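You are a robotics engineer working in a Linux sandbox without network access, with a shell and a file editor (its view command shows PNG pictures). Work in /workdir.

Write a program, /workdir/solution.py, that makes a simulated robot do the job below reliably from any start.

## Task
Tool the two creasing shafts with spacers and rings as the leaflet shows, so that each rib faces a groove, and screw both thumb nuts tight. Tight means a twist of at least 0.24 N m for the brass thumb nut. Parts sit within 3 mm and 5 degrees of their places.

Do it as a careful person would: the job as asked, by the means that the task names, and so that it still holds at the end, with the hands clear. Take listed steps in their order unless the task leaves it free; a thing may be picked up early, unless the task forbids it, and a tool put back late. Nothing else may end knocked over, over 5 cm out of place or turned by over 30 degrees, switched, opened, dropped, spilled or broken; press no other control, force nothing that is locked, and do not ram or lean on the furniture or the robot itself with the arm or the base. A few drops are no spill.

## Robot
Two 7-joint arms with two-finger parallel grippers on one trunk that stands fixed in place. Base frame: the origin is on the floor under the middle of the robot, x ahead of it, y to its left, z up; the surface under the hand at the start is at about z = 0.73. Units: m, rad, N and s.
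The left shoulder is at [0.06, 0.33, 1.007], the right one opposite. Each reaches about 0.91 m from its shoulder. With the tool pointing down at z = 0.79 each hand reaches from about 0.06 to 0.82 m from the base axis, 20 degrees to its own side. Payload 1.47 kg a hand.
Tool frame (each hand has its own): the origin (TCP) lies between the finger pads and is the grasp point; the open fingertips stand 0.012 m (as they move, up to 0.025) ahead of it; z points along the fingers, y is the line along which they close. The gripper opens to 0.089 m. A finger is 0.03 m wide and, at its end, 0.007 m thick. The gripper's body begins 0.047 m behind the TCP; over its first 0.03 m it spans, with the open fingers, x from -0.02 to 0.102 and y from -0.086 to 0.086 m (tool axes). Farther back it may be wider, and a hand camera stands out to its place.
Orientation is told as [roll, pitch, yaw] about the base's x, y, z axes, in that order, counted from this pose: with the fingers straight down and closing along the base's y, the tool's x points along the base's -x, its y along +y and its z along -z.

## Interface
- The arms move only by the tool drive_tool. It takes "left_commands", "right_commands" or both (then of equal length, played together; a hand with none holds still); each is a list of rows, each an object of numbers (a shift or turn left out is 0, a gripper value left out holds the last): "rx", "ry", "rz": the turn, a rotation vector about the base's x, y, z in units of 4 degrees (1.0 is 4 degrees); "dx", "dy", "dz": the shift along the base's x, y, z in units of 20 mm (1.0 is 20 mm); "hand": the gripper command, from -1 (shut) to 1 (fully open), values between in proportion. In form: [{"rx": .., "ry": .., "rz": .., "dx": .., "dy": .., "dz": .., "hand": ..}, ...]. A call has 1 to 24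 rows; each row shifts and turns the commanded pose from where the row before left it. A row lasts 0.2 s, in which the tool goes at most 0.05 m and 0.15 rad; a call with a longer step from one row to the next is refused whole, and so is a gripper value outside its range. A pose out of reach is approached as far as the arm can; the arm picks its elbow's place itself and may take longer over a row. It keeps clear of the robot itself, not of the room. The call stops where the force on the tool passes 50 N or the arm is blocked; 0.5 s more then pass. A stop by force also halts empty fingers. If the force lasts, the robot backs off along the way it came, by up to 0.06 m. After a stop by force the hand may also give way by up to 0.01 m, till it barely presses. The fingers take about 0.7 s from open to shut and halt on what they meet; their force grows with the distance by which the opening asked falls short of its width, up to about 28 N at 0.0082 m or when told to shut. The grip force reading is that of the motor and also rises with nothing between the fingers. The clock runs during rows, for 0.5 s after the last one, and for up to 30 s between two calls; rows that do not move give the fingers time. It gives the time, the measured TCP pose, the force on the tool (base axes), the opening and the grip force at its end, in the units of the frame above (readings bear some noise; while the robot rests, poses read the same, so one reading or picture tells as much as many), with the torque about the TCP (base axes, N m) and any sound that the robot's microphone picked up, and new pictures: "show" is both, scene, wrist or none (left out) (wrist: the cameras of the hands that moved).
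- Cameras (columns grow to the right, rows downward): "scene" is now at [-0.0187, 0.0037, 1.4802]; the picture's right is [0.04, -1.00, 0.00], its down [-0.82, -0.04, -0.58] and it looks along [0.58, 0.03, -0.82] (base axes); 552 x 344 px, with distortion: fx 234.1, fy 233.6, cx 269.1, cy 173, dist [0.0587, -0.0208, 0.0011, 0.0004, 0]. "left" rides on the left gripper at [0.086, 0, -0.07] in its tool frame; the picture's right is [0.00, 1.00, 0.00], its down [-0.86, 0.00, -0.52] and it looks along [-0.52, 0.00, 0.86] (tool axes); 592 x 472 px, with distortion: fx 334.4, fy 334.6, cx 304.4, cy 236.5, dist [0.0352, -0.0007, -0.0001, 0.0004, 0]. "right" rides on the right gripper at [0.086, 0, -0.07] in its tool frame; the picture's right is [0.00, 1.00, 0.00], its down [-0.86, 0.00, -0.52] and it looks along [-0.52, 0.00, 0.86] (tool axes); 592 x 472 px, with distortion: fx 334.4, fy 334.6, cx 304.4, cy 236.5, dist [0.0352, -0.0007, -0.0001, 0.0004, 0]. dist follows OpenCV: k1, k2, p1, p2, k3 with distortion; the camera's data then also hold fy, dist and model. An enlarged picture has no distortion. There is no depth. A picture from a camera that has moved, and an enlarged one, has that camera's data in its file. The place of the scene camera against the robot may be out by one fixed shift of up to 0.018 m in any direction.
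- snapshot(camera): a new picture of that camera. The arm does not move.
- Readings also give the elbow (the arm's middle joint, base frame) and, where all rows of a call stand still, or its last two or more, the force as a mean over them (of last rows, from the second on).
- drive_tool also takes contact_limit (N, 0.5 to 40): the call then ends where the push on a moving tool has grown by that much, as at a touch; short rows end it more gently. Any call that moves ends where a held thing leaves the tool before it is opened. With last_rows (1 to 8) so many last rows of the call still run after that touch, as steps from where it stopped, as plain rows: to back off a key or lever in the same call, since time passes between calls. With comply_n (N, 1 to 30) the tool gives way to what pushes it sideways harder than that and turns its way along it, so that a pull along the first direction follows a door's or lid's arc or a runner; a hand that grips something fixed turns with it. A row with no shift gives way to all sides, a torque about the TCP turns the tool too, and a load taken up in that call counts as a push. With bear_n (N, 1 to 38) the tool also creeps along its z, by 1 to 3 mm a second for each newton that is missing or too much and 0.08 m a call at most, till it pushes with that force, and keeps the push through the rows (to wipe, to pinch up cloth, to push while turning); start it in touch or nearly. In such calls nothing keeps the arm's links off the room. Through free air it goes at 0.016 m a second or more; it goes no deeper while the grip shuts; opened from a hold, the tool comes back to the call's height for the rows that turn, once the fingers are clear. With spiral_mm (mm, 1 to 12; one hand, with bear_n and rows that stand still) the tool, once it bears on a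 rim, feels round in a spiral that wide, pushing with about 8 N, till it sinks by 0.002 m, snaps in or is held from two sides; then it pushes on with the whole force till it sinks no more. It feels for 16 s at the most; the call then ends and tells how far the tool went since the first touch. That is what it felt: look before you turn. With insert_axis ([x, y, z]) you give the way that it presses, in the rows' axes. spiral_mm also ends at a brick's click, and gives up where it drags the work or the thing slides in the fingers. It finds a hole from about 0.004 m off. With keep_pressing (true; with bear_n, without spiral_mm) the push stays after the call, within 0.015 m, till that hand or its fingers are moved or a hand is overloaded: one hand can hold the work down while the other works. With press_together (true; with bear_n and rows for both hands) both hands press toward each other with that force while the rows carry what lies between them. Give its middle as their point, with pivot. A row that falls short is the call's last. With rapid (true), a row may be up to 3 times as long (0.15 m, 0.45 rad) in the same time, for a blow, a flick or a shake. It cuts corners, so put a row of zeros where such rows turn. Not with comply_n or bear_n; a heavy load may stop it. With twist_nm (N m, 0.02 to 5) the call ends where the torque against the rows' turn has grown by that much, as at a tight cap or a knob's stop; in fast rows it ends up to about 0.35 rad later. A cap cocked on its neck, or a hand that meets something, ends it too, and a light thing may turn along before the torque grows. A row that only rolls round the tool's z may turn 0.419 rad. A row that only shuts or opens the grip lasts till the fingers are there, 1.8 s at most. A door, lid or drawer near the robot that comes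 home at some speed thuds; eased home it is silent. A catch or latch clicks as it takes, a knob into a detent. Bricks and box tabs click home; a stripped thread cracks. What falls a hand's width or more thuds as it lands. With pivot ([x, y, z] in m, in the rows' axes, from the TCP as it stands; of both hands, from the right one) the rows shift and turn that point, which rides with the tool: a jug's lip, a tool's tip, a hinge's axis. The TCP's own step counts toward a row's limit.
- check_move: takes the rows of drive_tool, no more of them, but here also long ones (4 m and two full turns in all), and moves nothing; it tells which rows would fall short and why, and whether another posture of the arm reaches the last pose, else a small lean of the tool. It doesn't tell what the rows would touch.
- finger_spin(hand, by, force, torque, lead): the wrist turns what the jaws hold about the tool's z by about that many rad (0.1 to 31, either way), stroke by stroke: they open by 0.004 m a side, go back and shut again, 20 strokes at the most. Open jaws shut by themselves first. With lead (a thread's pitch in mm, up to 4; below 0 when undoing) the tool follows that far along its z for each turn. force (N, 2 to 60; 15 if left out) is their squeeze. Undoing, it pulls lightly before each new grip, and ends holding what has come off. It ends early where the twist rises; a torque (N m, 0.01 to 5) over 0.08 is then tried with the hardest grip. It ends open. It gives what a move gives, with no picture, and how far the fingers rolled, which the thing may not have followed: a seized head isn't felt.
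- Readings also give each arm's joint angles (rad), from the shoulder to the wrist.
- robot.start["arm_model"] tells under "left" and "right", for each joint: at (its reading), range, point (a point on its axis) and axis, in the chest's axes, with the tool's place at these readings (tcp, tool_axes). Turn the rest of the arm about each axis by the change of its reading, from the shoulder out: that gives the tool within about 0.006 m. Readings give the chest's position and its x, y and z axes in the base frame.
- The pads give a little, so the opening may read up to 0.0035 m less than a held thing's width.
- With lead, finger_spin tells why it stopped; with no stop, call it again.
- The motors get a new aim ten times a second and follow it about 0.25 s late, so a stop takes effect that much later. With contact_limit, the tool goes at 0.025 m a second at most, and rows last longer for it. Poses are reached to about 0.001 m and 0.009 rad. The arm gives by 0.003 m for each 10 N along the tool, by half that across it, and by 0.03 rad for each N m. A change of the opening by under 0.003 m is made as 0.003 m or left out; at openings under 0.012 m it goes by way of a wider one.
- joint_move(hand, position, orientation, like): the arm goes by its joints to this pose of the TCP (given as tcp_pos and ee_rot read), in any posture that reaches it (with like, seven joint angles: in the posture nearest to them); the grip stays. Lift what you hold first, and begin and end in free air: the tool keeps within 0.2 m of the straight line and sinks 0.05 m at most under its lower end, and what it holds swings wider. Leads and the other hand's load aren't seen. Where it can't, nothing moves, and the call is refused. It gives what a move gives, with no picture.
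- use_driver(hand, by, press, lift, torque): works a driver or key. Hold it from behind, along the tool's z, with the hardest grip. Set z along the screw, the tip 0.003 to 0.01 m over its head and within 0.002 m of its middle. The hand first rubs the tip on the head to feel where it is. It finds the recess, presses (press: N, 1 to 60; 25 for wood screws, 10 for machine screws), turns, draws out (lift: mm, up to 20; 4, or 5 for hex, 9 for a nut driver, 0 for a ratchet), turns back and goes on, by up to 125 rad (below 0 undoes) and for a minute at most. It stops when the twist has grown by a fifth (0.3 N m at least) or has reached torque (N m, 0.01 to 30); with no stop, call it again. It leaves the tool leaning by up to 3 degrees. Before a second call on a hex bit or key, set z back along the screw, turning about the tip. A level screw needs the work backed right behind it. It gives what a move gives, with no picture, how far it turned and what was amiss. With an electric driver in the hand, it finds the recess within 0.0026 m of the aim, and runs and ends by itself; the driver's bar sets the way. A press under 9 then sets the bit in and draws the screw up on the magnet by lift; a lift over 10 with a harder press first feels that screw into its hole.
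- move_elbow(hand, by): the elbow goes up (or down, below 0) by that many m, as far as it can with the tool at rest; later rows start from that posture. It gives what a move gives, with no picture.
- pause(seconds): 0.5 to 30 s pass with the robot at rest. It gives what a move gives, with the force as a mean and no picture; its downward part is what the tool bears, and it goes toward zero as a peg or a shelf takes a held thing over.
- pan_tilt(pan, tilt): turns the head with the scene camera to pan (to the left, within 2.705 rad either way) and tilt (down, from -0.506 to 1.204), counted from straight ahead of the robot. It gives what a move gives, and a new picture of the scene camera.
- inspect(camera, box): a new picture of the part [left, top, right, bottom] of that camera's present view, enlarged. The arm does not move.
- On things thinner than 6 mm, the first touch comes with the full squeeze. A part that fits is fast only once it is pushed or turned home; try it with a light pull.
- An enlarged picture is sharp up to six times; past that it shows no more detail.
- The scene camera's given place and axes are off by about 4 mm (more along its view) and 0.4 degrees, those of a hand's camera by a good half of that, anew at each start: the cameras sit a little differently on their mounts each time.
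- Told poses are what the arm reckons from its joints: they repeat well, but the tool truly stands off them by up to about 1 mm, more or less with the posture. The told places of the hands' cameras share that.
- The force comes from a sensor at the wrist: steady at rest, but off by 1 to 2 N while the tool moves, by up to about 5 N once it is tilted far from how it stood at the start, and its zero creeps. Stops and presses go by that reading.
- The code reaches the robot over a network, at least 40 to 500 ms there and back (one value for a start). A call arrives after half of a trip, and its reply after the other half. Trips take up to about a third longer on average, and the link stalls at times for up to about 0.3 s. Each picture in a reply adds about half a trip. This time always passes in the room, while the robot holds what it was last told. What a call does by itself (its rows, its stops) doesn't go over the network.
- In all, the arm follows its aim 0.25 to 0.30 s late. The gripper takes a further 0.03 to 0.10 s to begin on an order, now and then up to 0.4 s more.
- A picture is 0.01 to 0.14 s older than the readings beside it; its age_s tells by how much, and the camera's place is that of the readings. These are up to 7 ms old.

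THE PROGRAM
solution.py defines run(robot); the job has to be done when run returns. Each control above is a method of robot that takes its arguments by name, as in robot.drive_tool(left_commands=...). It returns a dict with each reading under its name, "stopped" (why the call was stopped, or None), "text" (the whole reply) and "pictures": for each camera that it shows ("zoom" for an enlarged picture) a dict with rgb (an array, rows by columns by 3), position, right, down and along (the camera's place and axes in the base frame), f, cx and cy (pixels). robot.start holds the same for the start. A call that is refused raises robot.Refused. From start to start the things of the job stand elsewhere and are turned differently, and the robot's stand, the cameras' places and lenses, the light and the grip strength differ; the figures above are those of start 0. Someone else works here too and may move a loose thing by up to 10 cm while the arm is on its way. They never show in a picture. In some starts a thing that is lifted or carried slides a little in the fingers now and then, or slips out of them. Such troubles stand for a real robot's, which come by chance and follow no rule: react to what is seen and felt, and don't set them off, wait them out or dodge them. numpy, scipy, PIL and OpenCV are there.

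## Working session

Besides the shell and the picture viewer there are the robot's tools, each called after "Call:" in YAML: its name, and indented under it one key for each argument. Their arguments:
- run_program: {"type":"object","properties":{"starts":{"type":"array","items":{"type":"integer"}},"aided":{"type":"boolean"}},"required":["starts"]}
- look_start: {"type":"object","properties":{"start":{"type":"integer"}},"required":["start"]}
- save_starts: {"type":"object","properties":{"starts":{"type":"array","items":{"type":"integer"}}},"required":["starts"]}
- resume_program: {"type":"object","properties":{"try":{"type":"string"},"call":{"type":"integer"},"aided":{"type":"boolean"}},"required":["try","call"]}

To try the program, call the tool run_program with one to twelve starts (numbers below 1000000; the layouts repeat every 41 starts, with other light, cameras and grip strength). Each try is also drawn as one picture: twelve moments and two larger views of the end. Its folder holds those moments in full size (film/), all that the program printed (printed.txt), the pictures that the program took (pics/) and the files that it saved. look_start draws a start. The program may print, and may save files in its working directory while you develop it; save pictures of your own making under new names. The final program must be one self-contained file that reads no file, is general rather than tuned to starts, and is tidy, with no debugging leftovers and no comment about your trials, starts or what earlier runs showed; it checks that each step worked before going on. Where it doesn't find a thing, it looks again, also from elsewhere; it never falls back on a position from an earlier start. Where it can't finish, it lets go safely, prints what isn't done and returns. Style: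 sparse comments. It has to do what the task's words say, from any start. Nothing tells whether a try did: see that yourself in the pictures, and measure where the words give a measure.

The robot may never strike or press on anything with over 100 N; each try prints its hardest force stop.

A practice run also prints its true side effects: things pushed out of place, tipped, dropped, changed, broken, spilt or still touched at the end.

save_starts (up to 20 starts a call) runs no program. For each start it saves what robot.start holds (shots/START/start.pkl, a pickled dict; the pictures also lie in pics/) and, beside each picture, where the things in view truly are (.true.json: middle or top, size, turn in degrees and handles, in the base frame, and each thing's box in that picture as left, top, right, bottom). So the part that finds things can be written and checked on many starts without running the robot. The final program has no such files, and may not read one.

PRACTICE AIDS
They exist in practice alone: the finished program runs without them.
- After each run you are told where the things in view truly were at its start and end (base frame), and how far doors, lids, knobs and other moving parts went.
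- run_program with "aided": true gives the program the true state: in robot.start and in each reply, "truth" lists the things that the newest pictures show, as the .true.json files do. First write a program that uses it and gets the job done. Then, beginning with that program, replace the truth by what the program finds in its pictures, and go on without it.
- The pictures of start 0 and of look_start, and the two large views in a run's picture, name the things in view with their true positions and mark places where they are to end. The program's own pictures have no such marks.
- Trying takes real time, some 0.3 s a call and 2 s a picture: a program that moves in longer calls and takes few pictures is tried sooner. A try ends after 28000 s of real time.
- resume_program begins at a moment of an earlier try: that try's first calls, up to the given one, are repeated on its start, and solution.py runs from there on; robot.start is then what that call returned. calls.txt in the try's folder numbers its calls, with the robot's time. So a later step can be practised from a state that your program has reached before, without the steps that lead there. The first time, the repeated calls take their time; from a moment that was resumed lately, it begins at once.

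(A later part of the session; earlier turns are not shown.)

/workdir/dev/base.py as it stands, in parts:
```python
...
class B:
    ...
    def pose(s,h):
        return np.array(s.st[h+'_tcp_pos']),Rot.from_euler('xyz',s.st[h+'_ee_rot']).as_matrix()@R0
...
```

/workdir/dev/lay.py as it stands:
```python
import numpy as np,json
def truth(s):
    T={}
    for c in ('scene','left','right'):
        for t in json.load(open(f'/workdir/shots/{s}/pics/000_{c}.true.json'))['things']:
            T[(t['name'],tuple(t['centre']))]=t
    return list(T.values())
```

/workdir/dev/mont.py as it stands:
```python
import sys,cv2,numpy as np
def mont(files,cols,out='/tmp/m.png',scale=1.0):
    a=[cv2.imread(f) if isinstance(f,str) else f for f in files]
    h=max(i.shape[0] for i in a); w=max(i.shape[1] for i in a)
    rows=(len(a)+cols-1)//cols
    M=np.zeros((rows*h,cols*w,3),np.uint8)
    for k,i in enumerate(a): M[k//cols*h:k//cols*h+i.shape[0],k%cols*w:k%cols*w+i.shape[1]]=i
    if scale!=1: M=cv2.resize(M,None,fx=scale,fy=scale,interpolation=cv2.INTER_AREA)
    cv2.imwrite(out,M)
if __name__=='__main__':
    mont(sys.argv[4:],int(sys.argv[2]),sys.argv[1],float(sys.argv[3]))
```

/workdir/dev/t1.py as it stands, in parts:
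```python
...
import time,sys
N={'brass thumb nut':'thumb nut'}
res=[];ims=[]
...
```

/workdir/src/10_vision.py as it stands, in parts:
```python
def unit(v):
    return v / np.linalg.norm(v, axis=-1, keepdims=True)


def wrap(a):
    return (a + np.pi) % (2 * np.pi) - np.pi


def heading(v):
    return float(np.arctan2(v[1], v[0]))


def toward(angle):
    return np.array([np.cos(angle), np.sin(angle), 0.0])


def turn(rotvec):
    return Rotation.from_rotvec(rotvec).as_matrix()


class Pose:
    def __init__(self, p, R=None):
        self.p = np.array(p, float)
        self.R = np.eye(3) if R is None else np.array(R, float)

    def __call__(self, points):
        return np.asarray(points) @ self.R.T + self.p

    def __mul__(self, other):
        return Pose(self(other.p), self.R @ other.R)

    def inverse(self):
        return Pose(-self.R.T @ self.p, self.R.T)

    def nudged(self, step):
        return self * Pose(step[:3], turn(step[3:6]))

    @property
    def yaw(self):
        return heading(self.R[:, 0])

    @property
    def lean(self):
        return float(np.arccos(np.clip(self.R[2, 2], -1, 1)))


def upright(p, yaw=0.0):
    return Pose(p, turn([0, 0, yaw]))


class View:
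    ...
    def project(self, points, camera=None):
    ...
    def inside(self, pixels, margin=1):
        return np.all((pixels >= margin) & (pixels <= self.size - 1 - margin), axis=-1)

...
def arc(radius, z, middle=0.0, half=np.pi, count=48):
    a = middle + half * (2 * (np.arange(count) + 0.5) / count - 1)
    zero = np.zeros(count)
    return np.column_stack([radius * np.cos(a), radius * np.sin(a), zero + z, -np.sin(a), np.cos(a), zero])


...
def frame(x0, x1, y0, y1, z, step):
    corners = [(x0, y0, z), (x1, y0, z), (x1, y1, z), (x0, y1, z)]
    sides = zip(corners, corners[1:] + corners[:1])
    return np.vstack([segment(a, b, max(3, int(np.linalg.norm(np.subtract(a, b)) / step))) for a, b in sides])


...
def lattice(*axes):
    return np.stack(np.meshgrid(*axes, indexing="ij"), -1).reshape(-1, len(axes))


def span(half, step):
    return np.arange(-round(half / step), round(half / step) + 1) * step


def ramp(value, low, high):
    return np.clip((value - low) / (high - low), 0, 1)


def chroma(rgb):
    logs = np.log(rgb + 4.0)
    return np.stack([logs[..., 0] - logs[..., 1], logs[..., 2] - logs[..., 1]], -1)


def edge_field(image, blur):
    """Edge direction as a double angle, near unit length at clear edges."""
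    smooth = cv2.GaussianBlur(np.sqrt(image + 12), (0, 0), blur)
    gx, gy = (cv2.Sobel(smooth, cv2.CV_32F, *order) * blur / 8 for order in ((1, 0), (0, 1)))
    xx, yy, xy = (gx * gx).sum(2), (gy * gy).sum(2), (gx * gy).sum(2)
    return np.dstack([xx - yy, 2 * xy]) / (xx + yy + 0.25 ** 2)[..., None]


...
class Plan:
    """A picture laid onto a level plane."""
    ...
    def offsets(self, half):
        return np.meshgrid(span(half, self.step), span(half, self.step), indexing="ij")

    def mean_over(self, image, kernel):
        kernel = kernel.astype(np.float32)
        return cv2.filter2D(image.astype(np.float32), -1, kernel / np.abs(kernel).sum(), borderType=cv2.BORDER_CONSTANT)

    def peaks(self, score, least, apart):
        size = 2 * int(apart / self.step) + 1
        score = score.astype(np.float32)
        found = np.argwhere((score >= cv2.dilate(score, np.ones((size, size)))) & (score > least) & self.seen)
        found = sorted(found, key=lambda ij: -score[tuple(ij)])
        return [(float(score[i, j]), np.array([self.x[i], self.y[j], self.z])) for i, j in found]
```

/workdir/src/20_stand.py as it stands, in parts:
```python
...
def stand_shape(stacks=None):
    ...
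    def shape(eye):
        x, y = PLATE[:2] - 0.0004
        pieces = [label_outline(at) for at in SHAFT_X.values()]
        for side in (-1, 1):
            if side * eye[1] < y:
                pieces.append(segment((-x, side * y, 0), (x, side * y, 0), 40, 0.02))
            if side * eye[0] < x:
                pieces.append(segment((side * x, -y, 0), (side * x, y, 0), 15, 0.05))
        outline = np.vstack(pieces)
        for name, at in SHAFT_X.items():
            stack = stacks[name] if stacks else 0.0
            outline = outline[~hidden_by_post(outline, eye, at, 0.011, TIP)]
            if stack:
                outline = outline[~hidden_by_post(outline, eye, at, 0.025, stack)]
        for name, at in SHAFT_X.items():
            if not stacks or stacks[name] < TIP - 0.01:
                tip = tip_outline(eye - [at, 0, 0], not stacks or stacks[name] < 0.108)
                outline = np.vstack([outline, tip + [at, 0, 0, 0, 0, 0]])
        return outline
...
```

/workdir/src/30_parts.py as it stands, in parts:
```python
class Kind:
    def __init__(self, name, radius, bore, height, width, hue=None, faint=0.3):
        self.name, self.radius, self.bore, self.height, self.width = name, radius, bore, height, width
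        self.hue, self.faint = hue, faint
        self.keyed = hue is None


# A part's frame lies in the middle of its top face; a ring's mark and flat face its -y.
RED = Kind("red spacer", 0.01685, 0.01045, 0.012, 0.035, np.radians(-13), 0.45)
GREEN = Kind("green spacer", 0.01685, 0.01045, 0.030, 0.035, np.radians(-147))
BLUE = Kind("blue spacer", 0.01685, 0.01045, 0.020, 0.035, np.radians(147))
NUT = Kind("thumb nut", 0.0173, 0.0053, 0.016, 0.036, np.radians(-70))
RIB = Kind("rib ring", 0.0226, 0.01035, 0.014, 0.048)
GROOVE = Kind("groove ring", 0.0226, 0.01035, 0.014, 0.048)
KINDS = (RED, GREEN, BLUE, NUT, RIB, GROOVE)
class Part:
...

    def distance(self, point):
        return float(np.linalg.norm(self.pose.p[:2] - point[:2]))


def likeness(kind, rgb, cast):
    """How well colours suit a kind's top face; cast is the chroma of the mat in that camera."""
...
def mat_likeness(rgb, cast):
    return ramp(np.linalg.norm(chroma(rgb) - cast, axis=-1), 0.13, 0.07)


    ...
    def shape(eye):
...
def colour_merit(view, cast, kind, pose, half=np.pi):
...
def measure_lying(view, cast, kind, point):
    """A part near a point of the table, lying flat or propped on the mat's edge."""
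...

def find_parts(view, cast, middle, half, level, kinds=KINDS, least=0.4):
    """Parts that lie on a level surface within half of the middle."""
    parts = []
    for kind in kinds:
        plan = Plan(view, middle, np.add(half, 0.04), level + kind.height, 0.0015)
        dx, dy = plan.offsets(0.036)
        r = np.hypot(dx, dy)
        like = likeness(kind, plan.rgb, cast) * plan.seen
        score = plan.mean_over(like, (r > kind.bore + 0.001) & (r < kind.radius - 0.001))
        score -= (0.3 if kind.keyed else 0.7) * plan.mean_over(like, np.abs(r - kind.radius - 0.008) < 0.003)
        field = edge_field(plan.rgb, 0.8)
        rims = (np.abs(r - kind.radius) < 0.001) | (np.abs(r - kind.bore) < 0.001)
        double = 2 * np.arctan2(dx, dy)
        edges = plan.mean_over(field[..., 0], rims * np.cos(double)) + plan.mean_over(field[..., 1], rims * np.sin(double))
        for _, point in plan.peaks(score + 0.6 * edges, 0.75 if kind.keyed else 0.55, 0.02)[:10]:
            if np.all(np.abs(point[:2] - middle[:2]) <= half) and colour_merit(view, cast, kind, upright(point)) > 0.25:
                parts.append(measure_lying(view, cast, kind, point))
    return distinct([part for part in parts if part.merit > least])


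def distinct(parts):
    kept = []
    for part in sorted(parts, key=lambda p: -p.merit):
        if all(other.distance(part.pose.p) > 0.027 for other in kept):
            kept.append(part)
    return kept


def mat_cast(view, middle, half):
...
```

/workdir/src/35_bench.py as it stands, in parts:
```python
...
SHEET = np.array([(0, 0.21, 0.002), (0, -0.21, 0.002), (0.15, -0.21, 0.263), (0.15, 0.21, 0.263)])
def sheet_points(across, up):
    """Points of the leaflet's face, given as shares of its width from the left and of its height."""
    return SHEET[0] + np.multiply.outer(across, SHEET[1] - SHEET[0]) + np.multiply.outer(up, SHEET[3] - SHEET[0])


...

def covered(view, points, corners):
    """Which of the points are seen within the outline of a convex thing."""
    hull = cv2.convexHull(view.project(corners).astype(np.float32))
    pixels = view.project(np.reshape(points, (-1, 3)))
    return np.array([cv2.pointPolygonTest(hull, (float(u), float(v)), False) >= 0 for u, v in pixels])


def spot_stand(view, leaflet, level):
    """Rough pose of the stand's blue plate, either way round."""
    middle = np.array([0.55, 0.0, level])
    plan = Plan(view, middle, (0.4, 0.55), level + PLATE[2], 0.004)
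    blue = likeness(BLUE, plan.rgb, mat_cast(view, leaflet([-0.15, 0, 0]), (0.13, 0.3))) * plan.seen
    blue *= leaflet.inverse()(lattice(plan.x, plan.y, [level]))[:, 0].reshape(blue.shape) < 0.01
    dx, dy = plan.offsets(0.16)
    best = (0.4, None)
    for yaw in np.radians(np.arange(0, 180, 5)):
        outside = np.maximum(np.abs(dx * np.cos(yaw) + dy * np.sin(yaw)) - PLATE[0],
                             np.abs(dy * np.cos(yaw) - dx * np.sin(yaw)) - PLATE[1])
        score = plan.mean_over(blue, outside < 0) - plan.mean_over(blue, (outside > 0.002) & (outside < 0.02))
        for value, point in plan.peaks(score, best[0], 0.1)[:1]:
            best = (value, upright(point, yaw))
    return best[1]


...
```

View /tmp/m.png

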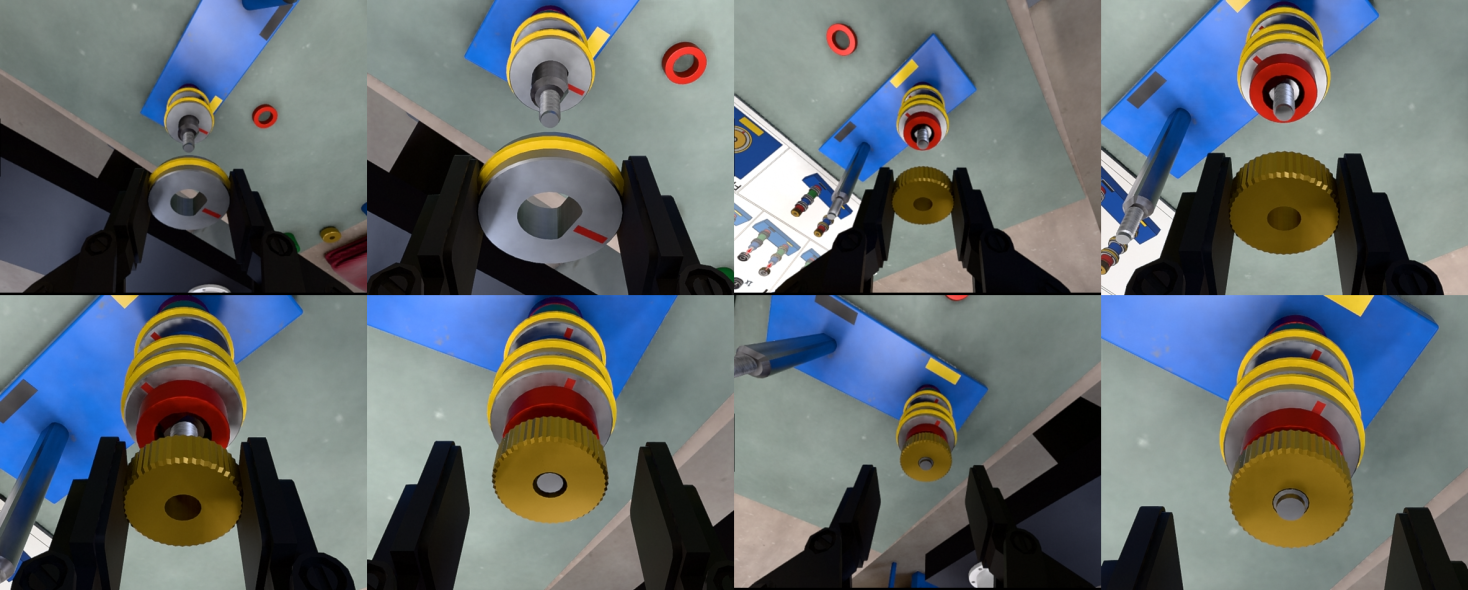

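```bash
cd /workdir; python3 - <<'E'
s=open('src/30_parts.py').read()
old=s[s.index('def find_parts'):s.index('def distinct')]
new='''def find_parts(view, cast, middle, half, hidden):
    """Parts that lie on the level of the middle, within half of it and not at hidden places."""
    parts = []
    for kind in KINDS:
        plan = Plan(view, middle, np.add(half, 0.04), middle[2] + kind.height, 0.0015)
        dx, dy = plan.offsets(0.036)
        r = np.hypot(dx, dy)
        like = likeness(kind, plan.rgb, cast) * plan.seen
        score = plan.mean_over(like, (r > kind.bore + 0.001) & (r < kind.radius - 0.001))
        score -= (0.3 if kind.keyed else 0.7) * plan.mean_over(like, np.abs(r - kind.radius - 0.008) < 0.003)
        field = edge_field(plan.rgb, 0.8)
        rims = (np.abs(r - kind.radius) < 0.001) | (np.abs(r - kind.bore) < 0.001)
        double = 2 * np.arctan2(dx, dy)
        for channel, wave in enumerate((np.cos(double), np.sin(double))):
            score += 0.6 * plan.mean_over(field[..., channel], rims * wave)
        points = [point for _, point in plan.peaks(score, 0.75 if kind.keyed else 0.55, 0.02)
                  if np.all(np.abs(point[:2] - middle[:2]) <= half)
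                  and view.inside(view.project(point + arc(kind.radius, 0, count=8)[:, :3])).all()
                  and not hidden(point - [0, 0, kind.height])
                  and colour_merit(view, cast, kind, upright(point)) > 0.25]
        parts += [measure_lying(view, cast, kind, point) for point in points[:8]]
    return distinct([part for part in parts if part.merit > 0.45])


'''
s=s.replace(old,new)
s=s.replace('''    def distance(self, point):
        return float(np.linalg.norm(self.pose.p[:2] - point[:2]))
''','''    @property
    def foot(self):
        return self.pose([0, 0, -self.kind.height])

    def distance(self, point):
        return float(np.linalg.norm(self.pose.p[:2] - point[:2]))
''')
s=s.replace('''        self.keyed = hue is None
''','''        self.keyed = hue is None
        self.opening = width + 0.016
''')
open('src/30_parts.py','w').write(s)

s=open('src/35_bench.py').read()
old=s[s.index('def covered'):s.index('def spot_stand')]
s=s.replace(old,'')
s+='''

def square(middle, half, height=0.0):
    """Corners of an upright box that stands on the middle."""
    half = np.broadcast_to(half, 2)
    return middle + lattice([-half[0], half[0]], [-half[1], half[1]], [0, height])


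class Bench:
    """What is known of the table: the mat, the leaflet, the stand and the loose parts."""

    def __init__(self):
        self.level = 0.735
        self.leaflet = self.stand = self.mat = self.open_mat = None
        self.stacks = dict.fromkeys(SHAFT_X, 0.0)
        self.parts = []

    def shaft(self, name, height):
        return self.stand([SHAFT_X[name], 0, height])

    def loose(self, kind):
        return [part for part in self.parts if part.kind is kind]

    def note(self, found):
        self.parts = found + [old for old in self.parts if all(old.distance(new.pose.p) > 0.027 for new in found)]

    def forget(self, part):
        self.parts = [other for other in self.parts if other is not part]

    def map_mat(self, view):
        """Finds the mat and the patches of it that look bare; gives its chroma."""
        near = self.leaflet([-0.17, 0, 0])
        cast = mat_cast(view, near, (0.14, 0.3))
        plan = Plan(view, near, (0.35, 0.65), self.level, 0.005)
        like = (mat_likeness(plan.rgb, cast) > 0.4) & plan.seen
        labels = cv2.connectedComponents(like.astype(np.uint8), connectivity=4)[1]
        points = lattice(plan.x, plan.y, [self.level]).reshape(like.shape + (3,))
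        close = like & (np.linalg.norm(points - self.stand.p, axis=2) < 0.2)
        mat = labels == np.bincount(labels[close], minlength=2).argmax()
        bare = plan.mean_over(mat, np.hypot(*plan.offsets(0.035)) < 0.035) > 0.97
        self.mat, self.open_mat = points[mat], points[::3, ::3][bare[::3, ::3]]
        return cast

    def parts_in(self, view, cast, middle, half):
        bodies = [self.leaflet(SHEET), self.stand(square(np.zeros(3), PLATE[:2], -PLATE[2]))]
        bodies += [square(self.shaft(name, 0), 0.018, height) for name, height in self.stacks.items() if height]
        hulls = [cv2.convexHull(view.project(corners).astype(np.float32)) for corners in bodies]
        edge = self.mat[:, 0].min() - 0.05

        def hidden(point):
            pixel = tuple(map(float, view.project(point)))
            return point[0] < edge or any(cv2.pointPolygonTest(hull, pixel, False) >= 0 for hull in hulls)

        return find_parts(view, cast, np.r_[middle[:2], self.level], half, hidden)

    def obstacles(self, near, but=None):
        """Balls [x, y, z, radius] that stand for all that a hand could meet near a point, but one part or shaft."""
        balls = [np.c_[self.stand(frame(-PLATE[0], PLATE[0], -PLATE[1], PLATE[1], 0, 0.006)[:, :3]), np.zeros(110)]]
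        sheet = self.leaflet(sheet_points(*lattice(np.linspace(0, 1, 22), np.linspace(0, 1, 16)).T))
        balls.append(np.c_[sheet, np.full(len(sheet), 0.011)])
        for name, stack in self.stacks.items():
            if name != but:
                balls.append([np.r_[self.shaft(name, z), 0.026 if z < stack else 0.012] for z in np.linspace(0, TIP - 0.006, 16)])
        for part in self.parts:
            if part is not but and part.distance(near) < 0.17:
                rim = np.vstack([arc(part.kind.width / 2 + 0.0005, z, count=24)[:, :3] for z in (0, -0.008)])
                balls.append(np.c_[part.pose(rim), np.zeros(len(rim))])
        balls = np.vstack(balls)
        apart = np.linalg.norm(balls[:, :2] - near[:2], axis=1)
        return balls[apart < np.where(balls[:, 2] > self.level + 0.06, 0.45, 0.2)]

    def free_spots(self, but=None):
        """Bare places of the mat, well apart, those that both arms reach best first."""
        points = self.open_mat
        points = points[self.leaflet.inverse()(points)[:, 0] < -0.07]
        points = points[np.max(np.abs(self.stand.inverse()(points)[:, :2]) - PLATE[:2], axis=1) > 0.05]
        for part in self.parts:
            if part is not but:
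                points = points[np.linalg.norm(points[:, :2] - part.pose.p[:2], axis=1) > 0.065]
        spots = []
        for point in points[np.argsort(np.hypot(points[:, 0] - 0.35, 1.5 * points[:, 1]))]:
            if all(np.linalg.norm(point[:2] - other[:2]) > 0.05 for other in spots):
                spots.append(np.r_[point[:2], self.level])
        return spots
'''
s=s.replace('''        balls = [np.c_[self.stand(frame(-PLATE[0], PLATE[0], -PLATE[1], PLATE[1], 0, 0.006)[:, :3]), np.zeros(110)]]
        sheet = self.leaflet(sheet_points(*lattice(np.linspace(0, 1, 22), np.linspace(0, 1, 16)).T))
        balls.append(np.c_[sheet, np.full(len(sheet), 0.011)])
        for name, stack in self.stacks.items():
            if name != but:
                balls.append([np.r_[self.shaft(name, z), 0.026 if z < stack else 0.012] for z in np.linspace(0, TIP - 0.006, 16)])
        for part in self.parts:
            if part is not but and part.distance(near) < 0.17:
                rim = np.vstack([arc(part.kind.width / 2 + 0.0005, z, count=24)[:, :3] for z in (0, -0.008)])
                balls.append(np.c_[part.pose(rim), np.zeros(len(rim))])
        balls = np.vstack(balls)
''','''        x, y = PLATE[:2]
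        groups = [(self.stand([p for a in (-1, 1) for p in lattice(span(x, 0.006), [a * y], [0])]), 0.0),
                  (self.stand([p for a in (-1, 1) for p in lattice([a * x], span(y, 0.005), [0])]), 0.0),
                  (self.leaflet(sheet_points(*lattice(np.linspace(0, 1, 22), np.linspace(0, 1, 16)).T)), 0.011)]
        for name, stack in self.stacks.items():
            if name != but:
                groups += [([self.shaft(name, z)], 0.026 if z < stack else 0.012) for z in np.arange(0, TIP, 0.008)]
        for part in self.parts:
            if part is not but and part.distance(near) < 0.17:
                groups += [(part.pose(arc(part.kind.width / 2 + 0.0005, z, count=24)[:, :3]), 0.0) for z in (0, -0.008)]
        balls = np.vstack([np.c_[points, np.full(len(points), radius)] for points, radius in groups])
''')
open('src/35_bench.py','w').write(s)
E
cat > src/40_hand.py <<'E'
SIDES = {"left": 1, "right": -1}
SHOULDERS = {hand: np.array([0.06, 0.33 * side, 1.007]) for hand, side in SIDES.items()}
RESTS = {hand: np.array([0.28, 0.56 * side, 1.08]) for hand, side in SIDES.items()}
OTHER = {"left": "right", "right": "left"}
UPPER_ARM, FOREARM, FLANGE, CRANK = 0.29767, 0.35116, 0.2468, 0.076
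FINGERS_DOWN = np.diag([-1.0, 1.0, -1.0])
UP = np.array([0.0, 0.0, 1.0])
WIDEST = 0.089


def fingertip(width):
    """How far the fingertips stand ahead of the TCP."""
    return np.sqrt(0.055 ** 2 - (width / 2 - 0.009035) ** 2) - 0.03


def tool_axes(azimuth, tilt):
    """Axes of a tool that points down, its camera's side heading to azimuth and raised by tilt."""
    c, s, ct, st = np.broadcast_arrays(np.cos(azimuth), np.sin(azimuth), np.cos(tilt), np.sin(tilt))
    rows = [(c * ct, s, c * st), (s * ct, -c, s * st), (st, 0 * c, -ct)]
    return np.stack([np.stack(row, -1) for row in rows], -2)


def tilt_of(tool):
    return float(np.arcsin(tool.R[2, 0]))


def wrist(hand, tool):
    """Where the wrist joint lies, and the roll of the tool from the stance with its camera outermost."""
    hub = tool.p - FLANGE * tool.R[..., 2]
    local = np.einsum("...i,...ij->...j", hub - SHOULDERS[hand], tool.R)
    outward = np.einsum("...ij,...j->...i", tool.R[..., :2], unit(local[..., :2]))
    return hub - CRANK * outward, np.arctan2(local[..., 1], local[..., 0])


def stretch(hand, tool):
    return np.linalg.norm(wrist(hand, tool)[0] - SHOULDERS[hand], axis=-1)


def slack(hand, tool):
    """How well tool poses lie within an arm's range and away from the other arm; below zero they don't."""
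    length = stretch(hand, tool)
    margins = [UPPER_ARM + FOREARM - length, length - 0.16, 0.1 * (2.85 - np.abs(wrist(hand, tool)[1]))]
    margins += [np.linalg.norm((tool.p - at[OTHER[hand]])[..., :2], axis=-1) - 0.27 for at in (SHOULDERS, RESTS)]
    return np.min(margins, axis=0)


def posture(hand, tool):
    """Joint angles that come near a tool pose with the elbow upright."""
    point, roll = wrist(hand, tool)
    span_to = point - SHOULDERS[hand]
    cosine = (span_to @ span_to - UPPER_ARM ** 2 - FOREARM ** 2) / (2 * UPPER_ARM * FOREARM)
    bend = np.arccos(np.clip(cosine, -1, 1))
    lift = np.arctan2(np.hypot(*span_to[:2]), span_to[2]) - np.angle(UPPER_ARM + FOREARM * np.exp(1j * bend)) - 0.1773
    elbow = bend + 0.3998
    pitch = np.pi - lift - elbow - np.arcsin(tool.R[:, 2] @ toward(heading(span_to)))
    return np.array([-SIDES[hand] * heading(span_to), lift, 0, elbow, 0, pitch, SIDES[hand] * roll])


def hand_boxes(width):
    """The hand in its own frame as boxes, each from and to in x, |y| and z."""
    half = width / 2
    return np.array([(-0.0155, 0.0155, half, half + 0.009, 0.008, fingertip(width)),
                     (-0.0155, 0.0155, half, half + 0.015, -0.025, 0.008),
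                     (-0.02, 0.02, 0.016, 0.06 + 0.34 * width, -0.08, -0.025),
                     (-0.042, 0.042, -1, 0.057, -0.15, -0.043),
                     (-0.062, 0.0, -1, 0.022, -0.125, -0.078),
                     (0.0, 0.117, -1, 0.03, -0.125, -0.058),
                     (-0.058, 0.058, -1, 0.058, -0.29, -0.15)])


def clearance(hand, tool, width, balls):
    """Least gap between obstacles and the hand or forearm, for each of a row of tool poses."""
    local = np.einsum("kni,kij->knj", balls[:, :3] - tool.p[:, None], tool.R, optimize=True)
    local[..., 1] = np.abs(local[..., 1])
    gaps = [np.linalg.norm(np.maximum(np.maximum(box[::2] - local, local - box[1::2]), 0), axis=2)
            for box in hand_boxes(width)]
    point = wrist(hand, tool)[0]
    for back in np.arange(0, 0.25, 0.06):
        middle = point + back * unit(SHOULDERS[hand] - point)
        gaps.append(np.linalg.norm(balls[:, :3] - middle[:, None], axis=2) - 0.065)
    return (np.min(gaps, axis=0) - balls[:, 3]).min(axis=1, initial=1.0)


class Hold:
    """How a part sits in the fingers: upright at a tilt of the tool, with its foot at a point of the tool."""

    def __init__(self, kind, tilt, foot=None, spin=0.0):
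        self.kind, self.tilt, self.spin = kind, tilt, spin
        if foot is None:
            aside = np.clip(-0.02 * tilt, -0.009, 0.009)
            rise = max(0.002, kind.height - 0.014) + (0.0155 - abs(aside)) * abs(np.sin(tilt))
            foot = np.array([aside, 0, fingertip(kind.width)]) - rise * tool_axes(0, tilt)[2]
        self.foot = foot

    def tool(self, foot, azimuth):
        axes = tool_axes(azimuth, self.tilt)
        return Pose(foot - axes @ self.foot, axes)

    def part(self, tool):
        axes = tool.R @ tool_axes(0, self.tilt).T @ turn([0, 0, self.spin])
        return Pose(tool(self.foot) + self.kind.height * axes[:, 2], axes)

    def hover(self, tip, azimuth):
        """The tool pose above a shaft from which its tip is seen past the part."""
        aside = np.stack([np.cos(azimuth), np.sin(azimuth), 0 * azimuth], -1) * (0.018 + 0.045 * max(self.tilt, 0))
        return self.tool(tip + 0.04 * UP - aside, azimuth)

    def deepest(self, tip, seat):
        """The lowest place of the part's foot on a shaft: its seat, or where the tip nears the palm."""
        return np.r_[tip[:2], max(seat, tip[2] - (self.foot[2] + 0.04) / np.cos(self.tilt))]


def raised(tool, z):
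    p = np.array(tool.p)
    p[..., 2] = z
    return Pose(p, tool.R)
E
cat > src/45_plan.py <<'E'
TILTS = (0.0, 0.13, -0.13, 0.26, -0.26, 0.39, -0.39, 0.52)
AZIMUTHS = np.radians(np.arange(0, 360, 10.0))
HANDS = tuple(SIDES)
CARRY = 0.222


class Move:
    """A part, the hand and hold that take it, and where it goes: onto the shaft or first to a spot of the mat."""

    def __init__(self, cost, part, hand, hold, take, give, spot=None):
        self.cost, self.part, self.hand, self.hold = cost, part, hand, hold
        self.take, self.give, self.spot = take, give, spot


def stance_costs(hand, tools, width, balls):
    """Cost of each azimuth, given rows of tool poses that must be reached, the lowest row first."""
    room = np.min([slack(hand, tool) for tool in tools], axis=0)
    costs = np.full(len(room), np.inf)
    able = room > 0.004
    if able.any():
        gap = clearance(hand, Pose(tools[0].p[able], tools[0].R[able]), width, balls)
        tilt = tools[0].R[0, 2, 0]
        costs[able] = np.where(gap > 0.002, 2 * ramp(gap, 0.012, 0.002), np.inf) + ramp(room[able], 0.03, 0.004)
        costs += max(3 * tilt, -4 * tilt)
    return costs


def mat_costs(bench, part, foot):
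    """Costs by hand, tilt and azimuth of holding a part while it stands at a place of the table."""
    balls = bench.obstacles(foot, part)
    costs = np.empty((len(HANDS), len(TILTS), len(AZIMUTHS)))
    for h, t in np.ndindex(costs.shape[:2]):
        low = Hold(part.kind, TILTS[t]).tool(foot, AZIMUTHS)
        costs[h, t] = stance_costs(HANDS[h], [low, raised(low, bench.level + CARRY)], part.kind.opening, balls)
    return costs


def shaft_costs(bench, hand, hold, shaft, azimuths):
    tip = bench.shaft(shaft, TIP)
    low = hold.tool(hold.deepest(tip, bench.shaft(shaft, bench.stacks[shaft])[2]), azimuths)
    balls = bench.obstacles(tip, shaft)
    costs = stance_costs(hand, [low, hold.tool(tip, azimuths), hold.hover(tip, azimuths)], hold.kind.opening, balls)
    if hold.kind is NUT:
        free = np.isfinite(stance_costs(hand, [low, hold.tool(tip, azimuths)], hold.kind.opening, balls))
        stroke = np.cumprod([np.roll(free, k) for k in range(1, len(free))], axis=0).sum(axis=0)
        costs += np.where(stroke < 9, np.inf, 0.12 * (len(free) - stroke))
    return costs


def best_by_turn(first, second, hand_costs):
    """For each turn of the part between two places, the least cost and its hand, tilt and first azimuth."""
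    sums = np.stack([first + np.roll(second, -k, axis=2) for k in range(len(AZIMUTHS))]) + hand_costs
    flat = sums.reshape(len(sums), -1)
    return flat.min(axis=1), np.column_stack(np.unravel_index(flat.argmin(axis=1), first.shape))


def plan_part(bench, part, shaft, hand_costs, detour):
    """The cheapest way for a part onto a shaft, either straight or by way of a spot of the mat."""
    keyed = part.kind.keyed and part.marked
    offset = bench.stand.yaw - part.pose.yaw if keyed else 0.0
    take = mat_costs(bench, part, part.foot)
    give = np.array([[shaft_costs(bench, hand, Hold(part.kind, tilt), shaft, AZIMUTHS + offset) + (tilt > 0.4) * 9
                      for tilt in TILTS] for hand in HANDS])
    turns = np.arange(len(AZIMUTHS))
    effort = 0.05 * np.abs(wrap(AZIMUTHS))
    legs = []
    if not detour:
        costs, ways = best_by_turn(take, give, hand_costs)
        legs.append((np.where(turns == 0, costs, np.inf) if keyed else costs + effort, ways, offset, None))
    for spot in bench.free_spots(part)[:14] if detour else ():
        there = mat_costs(bench, part, spot)
        costs, ways = best_by_turn(take, there, hand_costs)
        onward = best_by_turn(there, give, 0.0)[0]
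        legs.append((costs + effort + (onward[-turns] if keyed else onward.min()) + 2.5, ways, 0.0, spot))
    moves = []
    for costs, ways, offset, spot in legs:
        k = costs.argmin()
        h, t, a = ways[k]
        hold = Hold(part.kind, TILTS[t], spin=part.pose.yaw - AZIMUTHS[a])
        moves.append(Move(costs[k], part, HANDS[h], hold, AZIMUTHS[a], AZIMUTHS[a] + AZIMUTHS[k] + offset, spot))
    return moves


def plan_move(bench, parts, shaft, busy, tool):
    """The best move for any of the parts; the busy hand is favoured, and so is its present stance."""
    hand_costs = np.full((len(HANDS), 1, len(AZIMUTHS)), 0.8)
    if busy:
        hand_costs[HANDS.index(busy)] = 0.08 * np.abs(wrap(AZIMUTHS - tool.yaw))
    moves = []
    for detour in (False, True):
        moves += [move for part in parts for move in plan_part(bench, part, shaft, hand_costs, detour)]
        best = min(moves, key=lambda move: move.cost + 0.5 * move.part.distance(tool.p))
        if best.cost < (7.0 if best.part.kind is NUT else 4.5):
            break
    return best if np.isfinite(best.cost) else None
E
cd dev; cat > t4.py <<'E'
from lib import *
import time,sys
K={k.name:k for k in KINDS}; K['brass thumb nut']=NUT
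LF={0:(.684,.06),1:(.793,-.043),2:(.827,-.105),3:(.779,-.107),4:(.78,-.0),5:(.768,-.087),6:(.677,.008),7:(.821,-.041),8:(.787,.014),9:(.767,-.051),10:(.636,-.048),11:(.767,.026),12:(.76,.141),13:(.671,-.048),14:(.727,.003),15:(.725,-.049),16:(.715,-.04),17:(.584,-.202),18:(.624,-.049),19:(.782,.059),20:(.88,.037),21:(.851,.076),22:(.795,-.013),23:(.761,-.051),24:(.738,-.1),25:(.766,-.048),26:(.83,-.046),27:(.853,.021),28:(.823,.009),29:(.677,-.092),30:(.764,-.124),31:(.826,-.046),32:(.719,-.052),33:(.721,.05),34:(.737,.109),35:(.826,-.036),36:(.749,.015),37:(.75,0),38:(.734,-.108),39:(.827,.145)}
def bench_of(s):
    T=truth(s); b=Bench(); b.level=0.736
    st=[t for t in T if 'stand' in t['name']][0]
    b.stand=upright([*st['centre'][:2],0.756],np.radians(st['yaw'])); b.leaflet=upright([LF[s][0]-0.01,LF[s][1],0.736])
    b.parts=[Part(K[t['name']],upright([*t['centre'][:2],0.736+K[t['name']].height],np.radians(t['yaw'])),1,True) for t in T if t['name'] in K]
    g=b.leaflet(lattice(np.arange(-0.33,0.1,0.015),span(0.36,0.015),[0]))
    for p in b.parts: g=g[np.linalg.norm(g[:,:2]-p.pose.p[:2],axis=1)>0.06]
    b.open_mat=g
    return b
if __name__=='__main__':
  for s in range(int(sys.argv[1]),int(sys.argv[2])):
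    b=bench_of(s); busy=None; tool=Pose([.4,0,1]); out=[]; t0=time.time(); nut=b.loose(NUT)
    for step in (RED,0,GREEN,0,BLUE,0,RED,NUT):
        for shaft in SHAFT_X:
            kind=step or {'rib':RIB,'groove':GROOVE}[shaft]
            if kind is NUT and not b.loose(kind): b.parts+=nut
            for n in range(4):
                if not b.loose(kind): out.append('?'); break
                m=plan_move(b,b.loose(kind),shaft,busy,tool)
                if m is None: out.append('FAIL:'+kind.name); break
                busy=m.hand; b.forget(m.part)
                out.append(f"{m.hand[0]}{np.degrees(m.hold.tilt):.0f}{'>' if m.spot is not None else ''}"+(f'({m.cost:.1f})' if m.cost>4.5 else ''))
                if m.spot is None: tool=m.hold.hover(b.shaft(shaft,TIP),m.give); break
                tool=m.hold.tool(m.spot,m.give); b.parts.append(Part(kind,m.hold.part(tool),1,True))
            b.stacks[shaft]+=kind.height
    print(s,' '.join(out),f'{time.time()-t0:.0f}s',flush=True)
E
(python3 t4.py 0 20 > /tmp/a.txt 2>&1 & python3 t4.py 20 40 > /tmp/b.txt 2>&1; wait); cat /tmp/a.txt /tmp/b.txt
```

```text
0 l0 l0 l0 l0 l0 l0 l0 r0 r0 r0 l0 r-7 r0 l0 l0 l0 4s
1 l0 r0 r0 r0 r0 r15 l0 r0 r0 l15 l0 r0 l0 l15 l0 r0 4s
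2 r7 r0 r7 r0 r7 l15>(4.8) r0 r15 r7 r7 r0 l7 r-7 l15 l0> r0 r15 r-7 5s
3 l0 r0 r0 r0 r0 r0 r0 r0 r0 l7 l7 r22 l0 l-15 l0 r22 5s
4 l0 l0 l0 l0 l0 r0 l0 r0 r0 l0 l0 r7 r-7 FAIL:red spacer l0 l0 5s
5 l0 l0 l0 l0 l0 r0 l0 r0 r0 r0 r22 r0 r0 r0 l0 l0 4s
6 l0 l0 l0 l0 l0 l0 l0 r0 r0 r0 l0 r0 l0 l0 l0 l0 5s
7 l0 r0 r0 r0 r0 l15 l0 r0 r0 l15 l15 r0 l0 l15 l22(5.2) l22(6.1) 3s
8 l0 l0 l0 l0 l0 r0 l0 r0 r0 l0 l0 r0 r0 l0 l0 l0 4s
9 l0 l0 l0 l0 l0 l0 l0 r0 r0 l0 l0 r0 r0 r22 l0 l0 4s
10 l0 r0 r0 r0 r0 r0 r0 r0 r0 l0 l0 r7 r0 l7 l0 l0 4s
11 l0 l0 l0 r0 l0 r0 l0 r0 l0 r0 l0 r0 l0 l-7 l0 l0 3s
12 l0 l0 l0 l0 l0 r7 l0 l0 l0 r0 l0 r0 l0 l0 l0 l0 3s
13 l0 l0 l0 r0 r0 l0 l0 r0 r0 l0 l0 r0 r0 l0 l0 l0 4s
14 r0 r0 r0 r0 r0 l0 l0 l7 l0 r0 l0 r0 l0 l0 l0 l0 4s
15 l0 l0 l0 l0 l0 l0 l0 r0 r0 l0 l-7 r0 r0 l0 l0 l0 4s
16 l0 l0 l0 l0 l0 r0 l0 r0 r0 r0 l0 r0 l0 l-7 l0 l0 5s
17 l0 l0 l0 r0 r0 r0 r0 r0 r0 r0 l0 ? r0 r0 r0 r0 5s
18 l0 l0 l0 r0 r0 l0 l0 r0 l0 r7 l0 r0 r0 l7 l7 l7 4s
19 l0 l0 l0 l0 l0 l0 l0 r0 r0 l0 l0 r0 l0 l7 l0 l0 3s
20 l7 r7 l0 r7 l0 r7 l0 l15 l0 r7 l0 r30>(7.4) r7 l22 r30>(9.1) r7 l0 l15(4.5) 4s
21 l0 l0 l0 l0 l0 r22 l0 r0 l0 r0 l7 r15>(5.6) r0 r15 l15 r22(6.3) r0 3s
22 r0 r0 r0 r0 r0 r7 l0 r0 r0 l0 l0 r0 l0 l0 l0 l0 4s
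23 r0 r0 r0 r0 r0 r0 r0 r0 r0 r0 l15 r0 r0 l0 l22(5.9) l0 3s
24 l0 l0 l0 r0 r0 r0 l0 r0 r0 l0 l0 r0 r0 r0 l0 r7 5s
25 l0 l0 l0 l0 l0 r0 l0 r0 r0 r0 l0 r0 r0 l0 l0 l0 4s
26 l0 l0 l0 r0 r0 l0 l0 r0 r0 l0 l0 r22 r0 r0 l7 l7 4s
27 l0 l7 l0 r0 r7 l7 l0 r0 l0 r0 l0 r0 l7 FAIL:red spacer l0 l0 4s
28 l0 l7 l0 r0 r7 l7 l7 r0 r7 r0 l-7 r0 l0 r7 l0 l7 3s
29 l0 l0 l0 l0 l0 r0 l0 r0 r0 r0 l0 r0 r0 l0 l0 r0 4s
30 r0 r0 r0 r0 r0 r0 l0 r0 r0 r0 l0 r0 r0 l15 l0 l15(4.8) 4s
31 r0 r0 l7 r0 r0 r0 l22 r0 r0 l0 l15>(4.8) r0 r0 r15 l0 l15(4.7) l0 3s
32 l0 l0 l0 l0 l0 l0 l0 r0 r0 l0 l0 r0 r0 l0 l0 l0 4s
33 l0 l0 l0 l0 l0 r0 l0 r0 r0 l0 l0 r0 r0 l0 l0 l0 4s
34 l0 l0 l0 l0 l0 r0 l0 l0 l0 r0 l0 r0 l0 l0 l0 l0 3s
35 r0 l0 l0 r7 l0 r15 l0 r7 r0 l22 l7 r22 l0 l15 l0 l0 3s
36 l0 l0 l0 l0 l0 l0 l0 r0 r0 l0 l0 r0 r0 l0 l0 l0 4s
37 r0 r0 l0 l0 l0 r0 l0 r0 r0 l0 l0 r0 l0 l0 l0 l0 4s
38 l0 l0 l0 l0 l0 r0 r0 r0 r0 l0 l0 r7 r0 r0 l0 r0 5s
39 l7 l0 l7 l0 l7 r22 l7 l0 l7 r15 l7 r22 r22 l15 l15 l0 2s
```

```bash
cd /workdir/dev; cat > m9.py <<'E'
from t4 import *
for s in (4,27):
    b=bench_of(s); print(s,'stand',b.stand.p,np.degrees(b.stand.yaw),'leaf',b.leaflet.p)
    for p in b.loose(RED):
        b2=bench_of(s); b2.parts=[]; b2.stacks={'rib':.116,'groove':.104}
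        c=mat_costs(b2,p,p.foot); print(p.foot,b.stand.inverse()(p.foot).round(3),[round(float(np.linalg.norm((p.foot-SHOULDERS[h])[:2])),3) for h in HANDS],c.min(2).round(1).tolist())
E
python3 m9.py; python3 mont.py /tmp/m.png 2 1.3 ../shots/4/pics/000_scene.png ../shots/27/pics/000_scene.png
```

```text
4 stand [ 0.597 -0.013  0.756] 91.0 leaf [ 0.77  -0.     0.736]
[0.783 0.214 0.736] [ 0.224 -0.19  -0.02 ] [0.732, 0.905] [[inf, inf, inf, inf, inf, inf, inf, inf], [inf, inf, inf, inf, inf, inf, inf, inf]]
[0.43  0.101 0.736] [ 0.117  0.165 -0.02 ] [0.435, 0.568] [[0.0, 0.4, 0.5, 0.8, 1.0, 1.1, 1.5, 1.5], [0.0, 0.4, 0.5, 0.8, 1.0, 1.1, 1.5, 1.5]]
[0.514 0.048 0.736] [ 0.062  0.082 -0.02 ] [0.534, 0.591] [[inf, inf, 2.0, inf, 1.0, inf, 1.5, inf], [inf, inf, 1.9, inf, 1.0, inf, 1.5, inf]]
[ 0.718 -0.069  0.736] [-0.058 -0.12  -0.02 ] [0.77, 0.708] [[inf, inf, inf, inf, inf, 3.4, inf, inf], [inf, 2.9, 1.9, 2.2, 2.7, 2.5, 3.1, inf]]
27 stand [0.639 0.002 0.756] -89.00000000000001 leaf [0.843 0.021 0.736]
[0.761 0.293 0.736] [-0.289  0.127 -0.02 ] [0.702, 0.938] [[inf, 0.5, 0.9, 0.8, 1.0, 1.1, 1.5, 1.5], [inf, inf, inf, inf, inf, inf, inf, inf]]
[0.741 0.18  0.736] [-0.176  0.105 -0.02 ] [0.697, 0.851] [[inf, 0.4, 0.7, 0.8, 1.0, 1.1, 1.5, 1.5], [inf, inf, inf, inf, inf, inf, inf, inf]]
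[0.743 0.052 0.736] [-0.048  0.105 -0.02 ] [0.737, 0.783] [[inf, inf, inf, inf, inf, inf, inf, inf], [inf, inf, inf, inf, inf, inf, inf, inf]]
[ 0.549 -0.105  0.736] [ 0.105 -0.092 -0.02 ] [0.654, 0.538] [[0.0, 0.4, 0.5, 0.8, 1.0, 1.1, 1.5, 1.5], [0.0, 0.4, 0.5, 0.8, 1.0, 1.1, 1.5, 1.5]]
```

View /tmp/m.png

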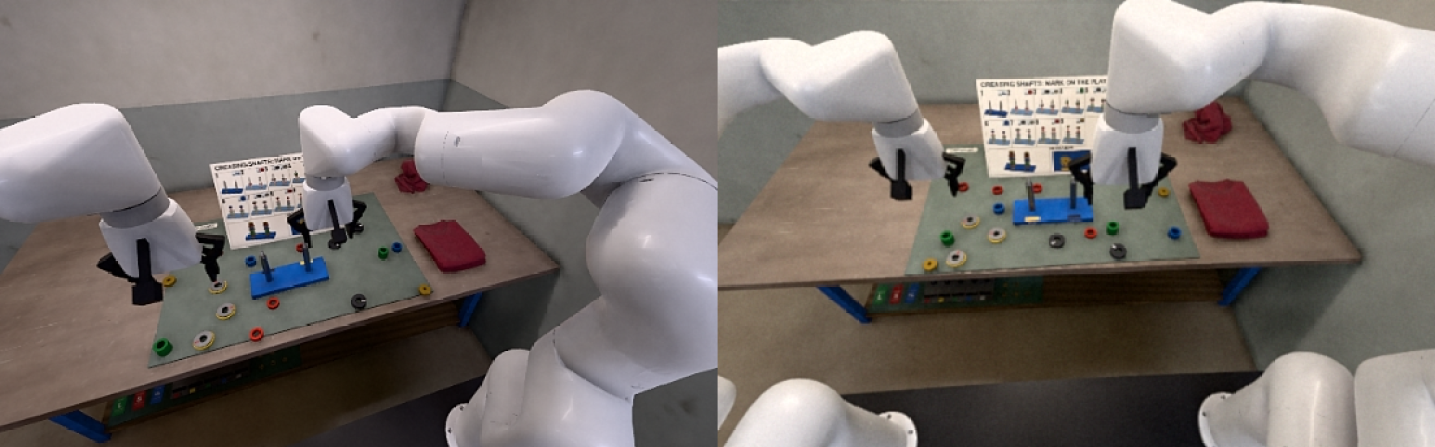

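```bash
cd /workdir; python3 - <<'E'
s=open('src/45_plan.py').read()
s=s.replace("CARRY = 0.222\n","CLEAR, CARRY = 0.115, 0.222\n")
s=s.replace("raised(low, bench.level + CARRY)","raised(low, bench.level + CLEAR)")
s=s.replace("TILTS = (0.0, 0.13, -0.13, 0.26, -0.26, 0.39, -0.39, 0.52)","TILTS = (0.0, 0.06, 0.12, -0.12, 0.19, 0.27, -0.25, 0.38, -0.38, 0.5)")
s=s.replace("        costs += np.where(stroke < 9, np.inf, 0.12 * (len(free) - stroke))","        costs += np.where(stroke < 9, np.inf, 0.12 * (len(free) - stroke)) + 8 * abs(hold.tilt)")
s=s.replace("if best.cost < (7.0 if best.part.kind is NUT else 4.5):","if best.cost < 4.0:")
open('src/45_plan.py','w').write(s)
E
cd dev; sed -i 's/4:(.78,-.0)/4:(.83,-.0)/' t4.py; cat > m10.py <<'E'
from t4 import *
ims=[]
for s in (2,20,21,27,39,31,7,17):
    b=bench_of(s); parts=b.parts; b.parts=[]; b.stacks={'rib':.116,'groove':.116}
    xs=np.arange(-0.02,-0.36,-0.02); ys=np.arange(0.4,-0.41,-0.02); im=np.zeros((len(xs),len(ys),3),np.uint8)
    for i,x in enumerate(xs):
        for j,y in enumerate(ys):
            f=b.leaflet([x,y,0])
            if np.max(np.abs(b.stand.inverse()(f)[:2])-PLATE[:2])<0.025: im[i,j]=(255,0,0); continue
            c=mat_costs(b,Part(RED,upright(f)),f).min()
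            im[i,j]=(0,0,255) if c>99 else (0,int(255-50*min(c,4)),0)
    im=cv2.resize(im,None,fx=9,fy=9,interpolation=0)
    for p in parts:
        q=b.leaflet.inverse()(p.foot); cv2.circle(im,(int(((0.4-q[1])/0.02+.5)*9),int(((-0.02-q[0])/0.02+.5)*9)),7,(255,255,255),1)
    cv2.putText(im,str(s),(2,150),0,0.6,(0,0,0)); ims.append(im)
mont(ims,4)
E
(python3 m10.py & python3 t4.py 0 40 | grep -E "FAIL|>"; wait)
```

```text
3 l0 r0 r0 r0 r0 r0 r0 r0 r0 l7 l3 r22 l0 l-14 l0 l0> r0 7s
7 l0 r0 r0 r0 r0 l11 l0 r0 r0 l11 l15 r0 l0 l11 l-7(4.7) l-14>(5.4) r0 6s
20 l7 r7 l0 r7 l0 l15 l0 l15 l0 r7 l0 r29>(7.0) r7 l15 r29>(8.6) r7 l0 l7(5.7) 5s
21 l0 l3 l0 l3 l0 r15 l0 l11 l0 r3 l3 r22(4.6) r15 l11 r0> l0 r0 5s
23 r0 r0 r0 r0 r0 r0 r0 r0 r0 r0 l15 r0 r0 l3 l0> r0 l0 6s
28 l0 l7 l0 r0 r7 l7 l0 r0 r7 r0 l0 r0 l0 r0 l0 l0> r0 5s
30 r0 r0 r0 r0 r0 r0 l3 r0 r0 r0 l3 r0 r0 l11 l0 l0> r0 6s
31 r3 r0 l11 r0 r3 r0 l22 r0 r3 l0 l11> r3 r0 r11 l0 l0>(4.7) r0 l0 6s
```

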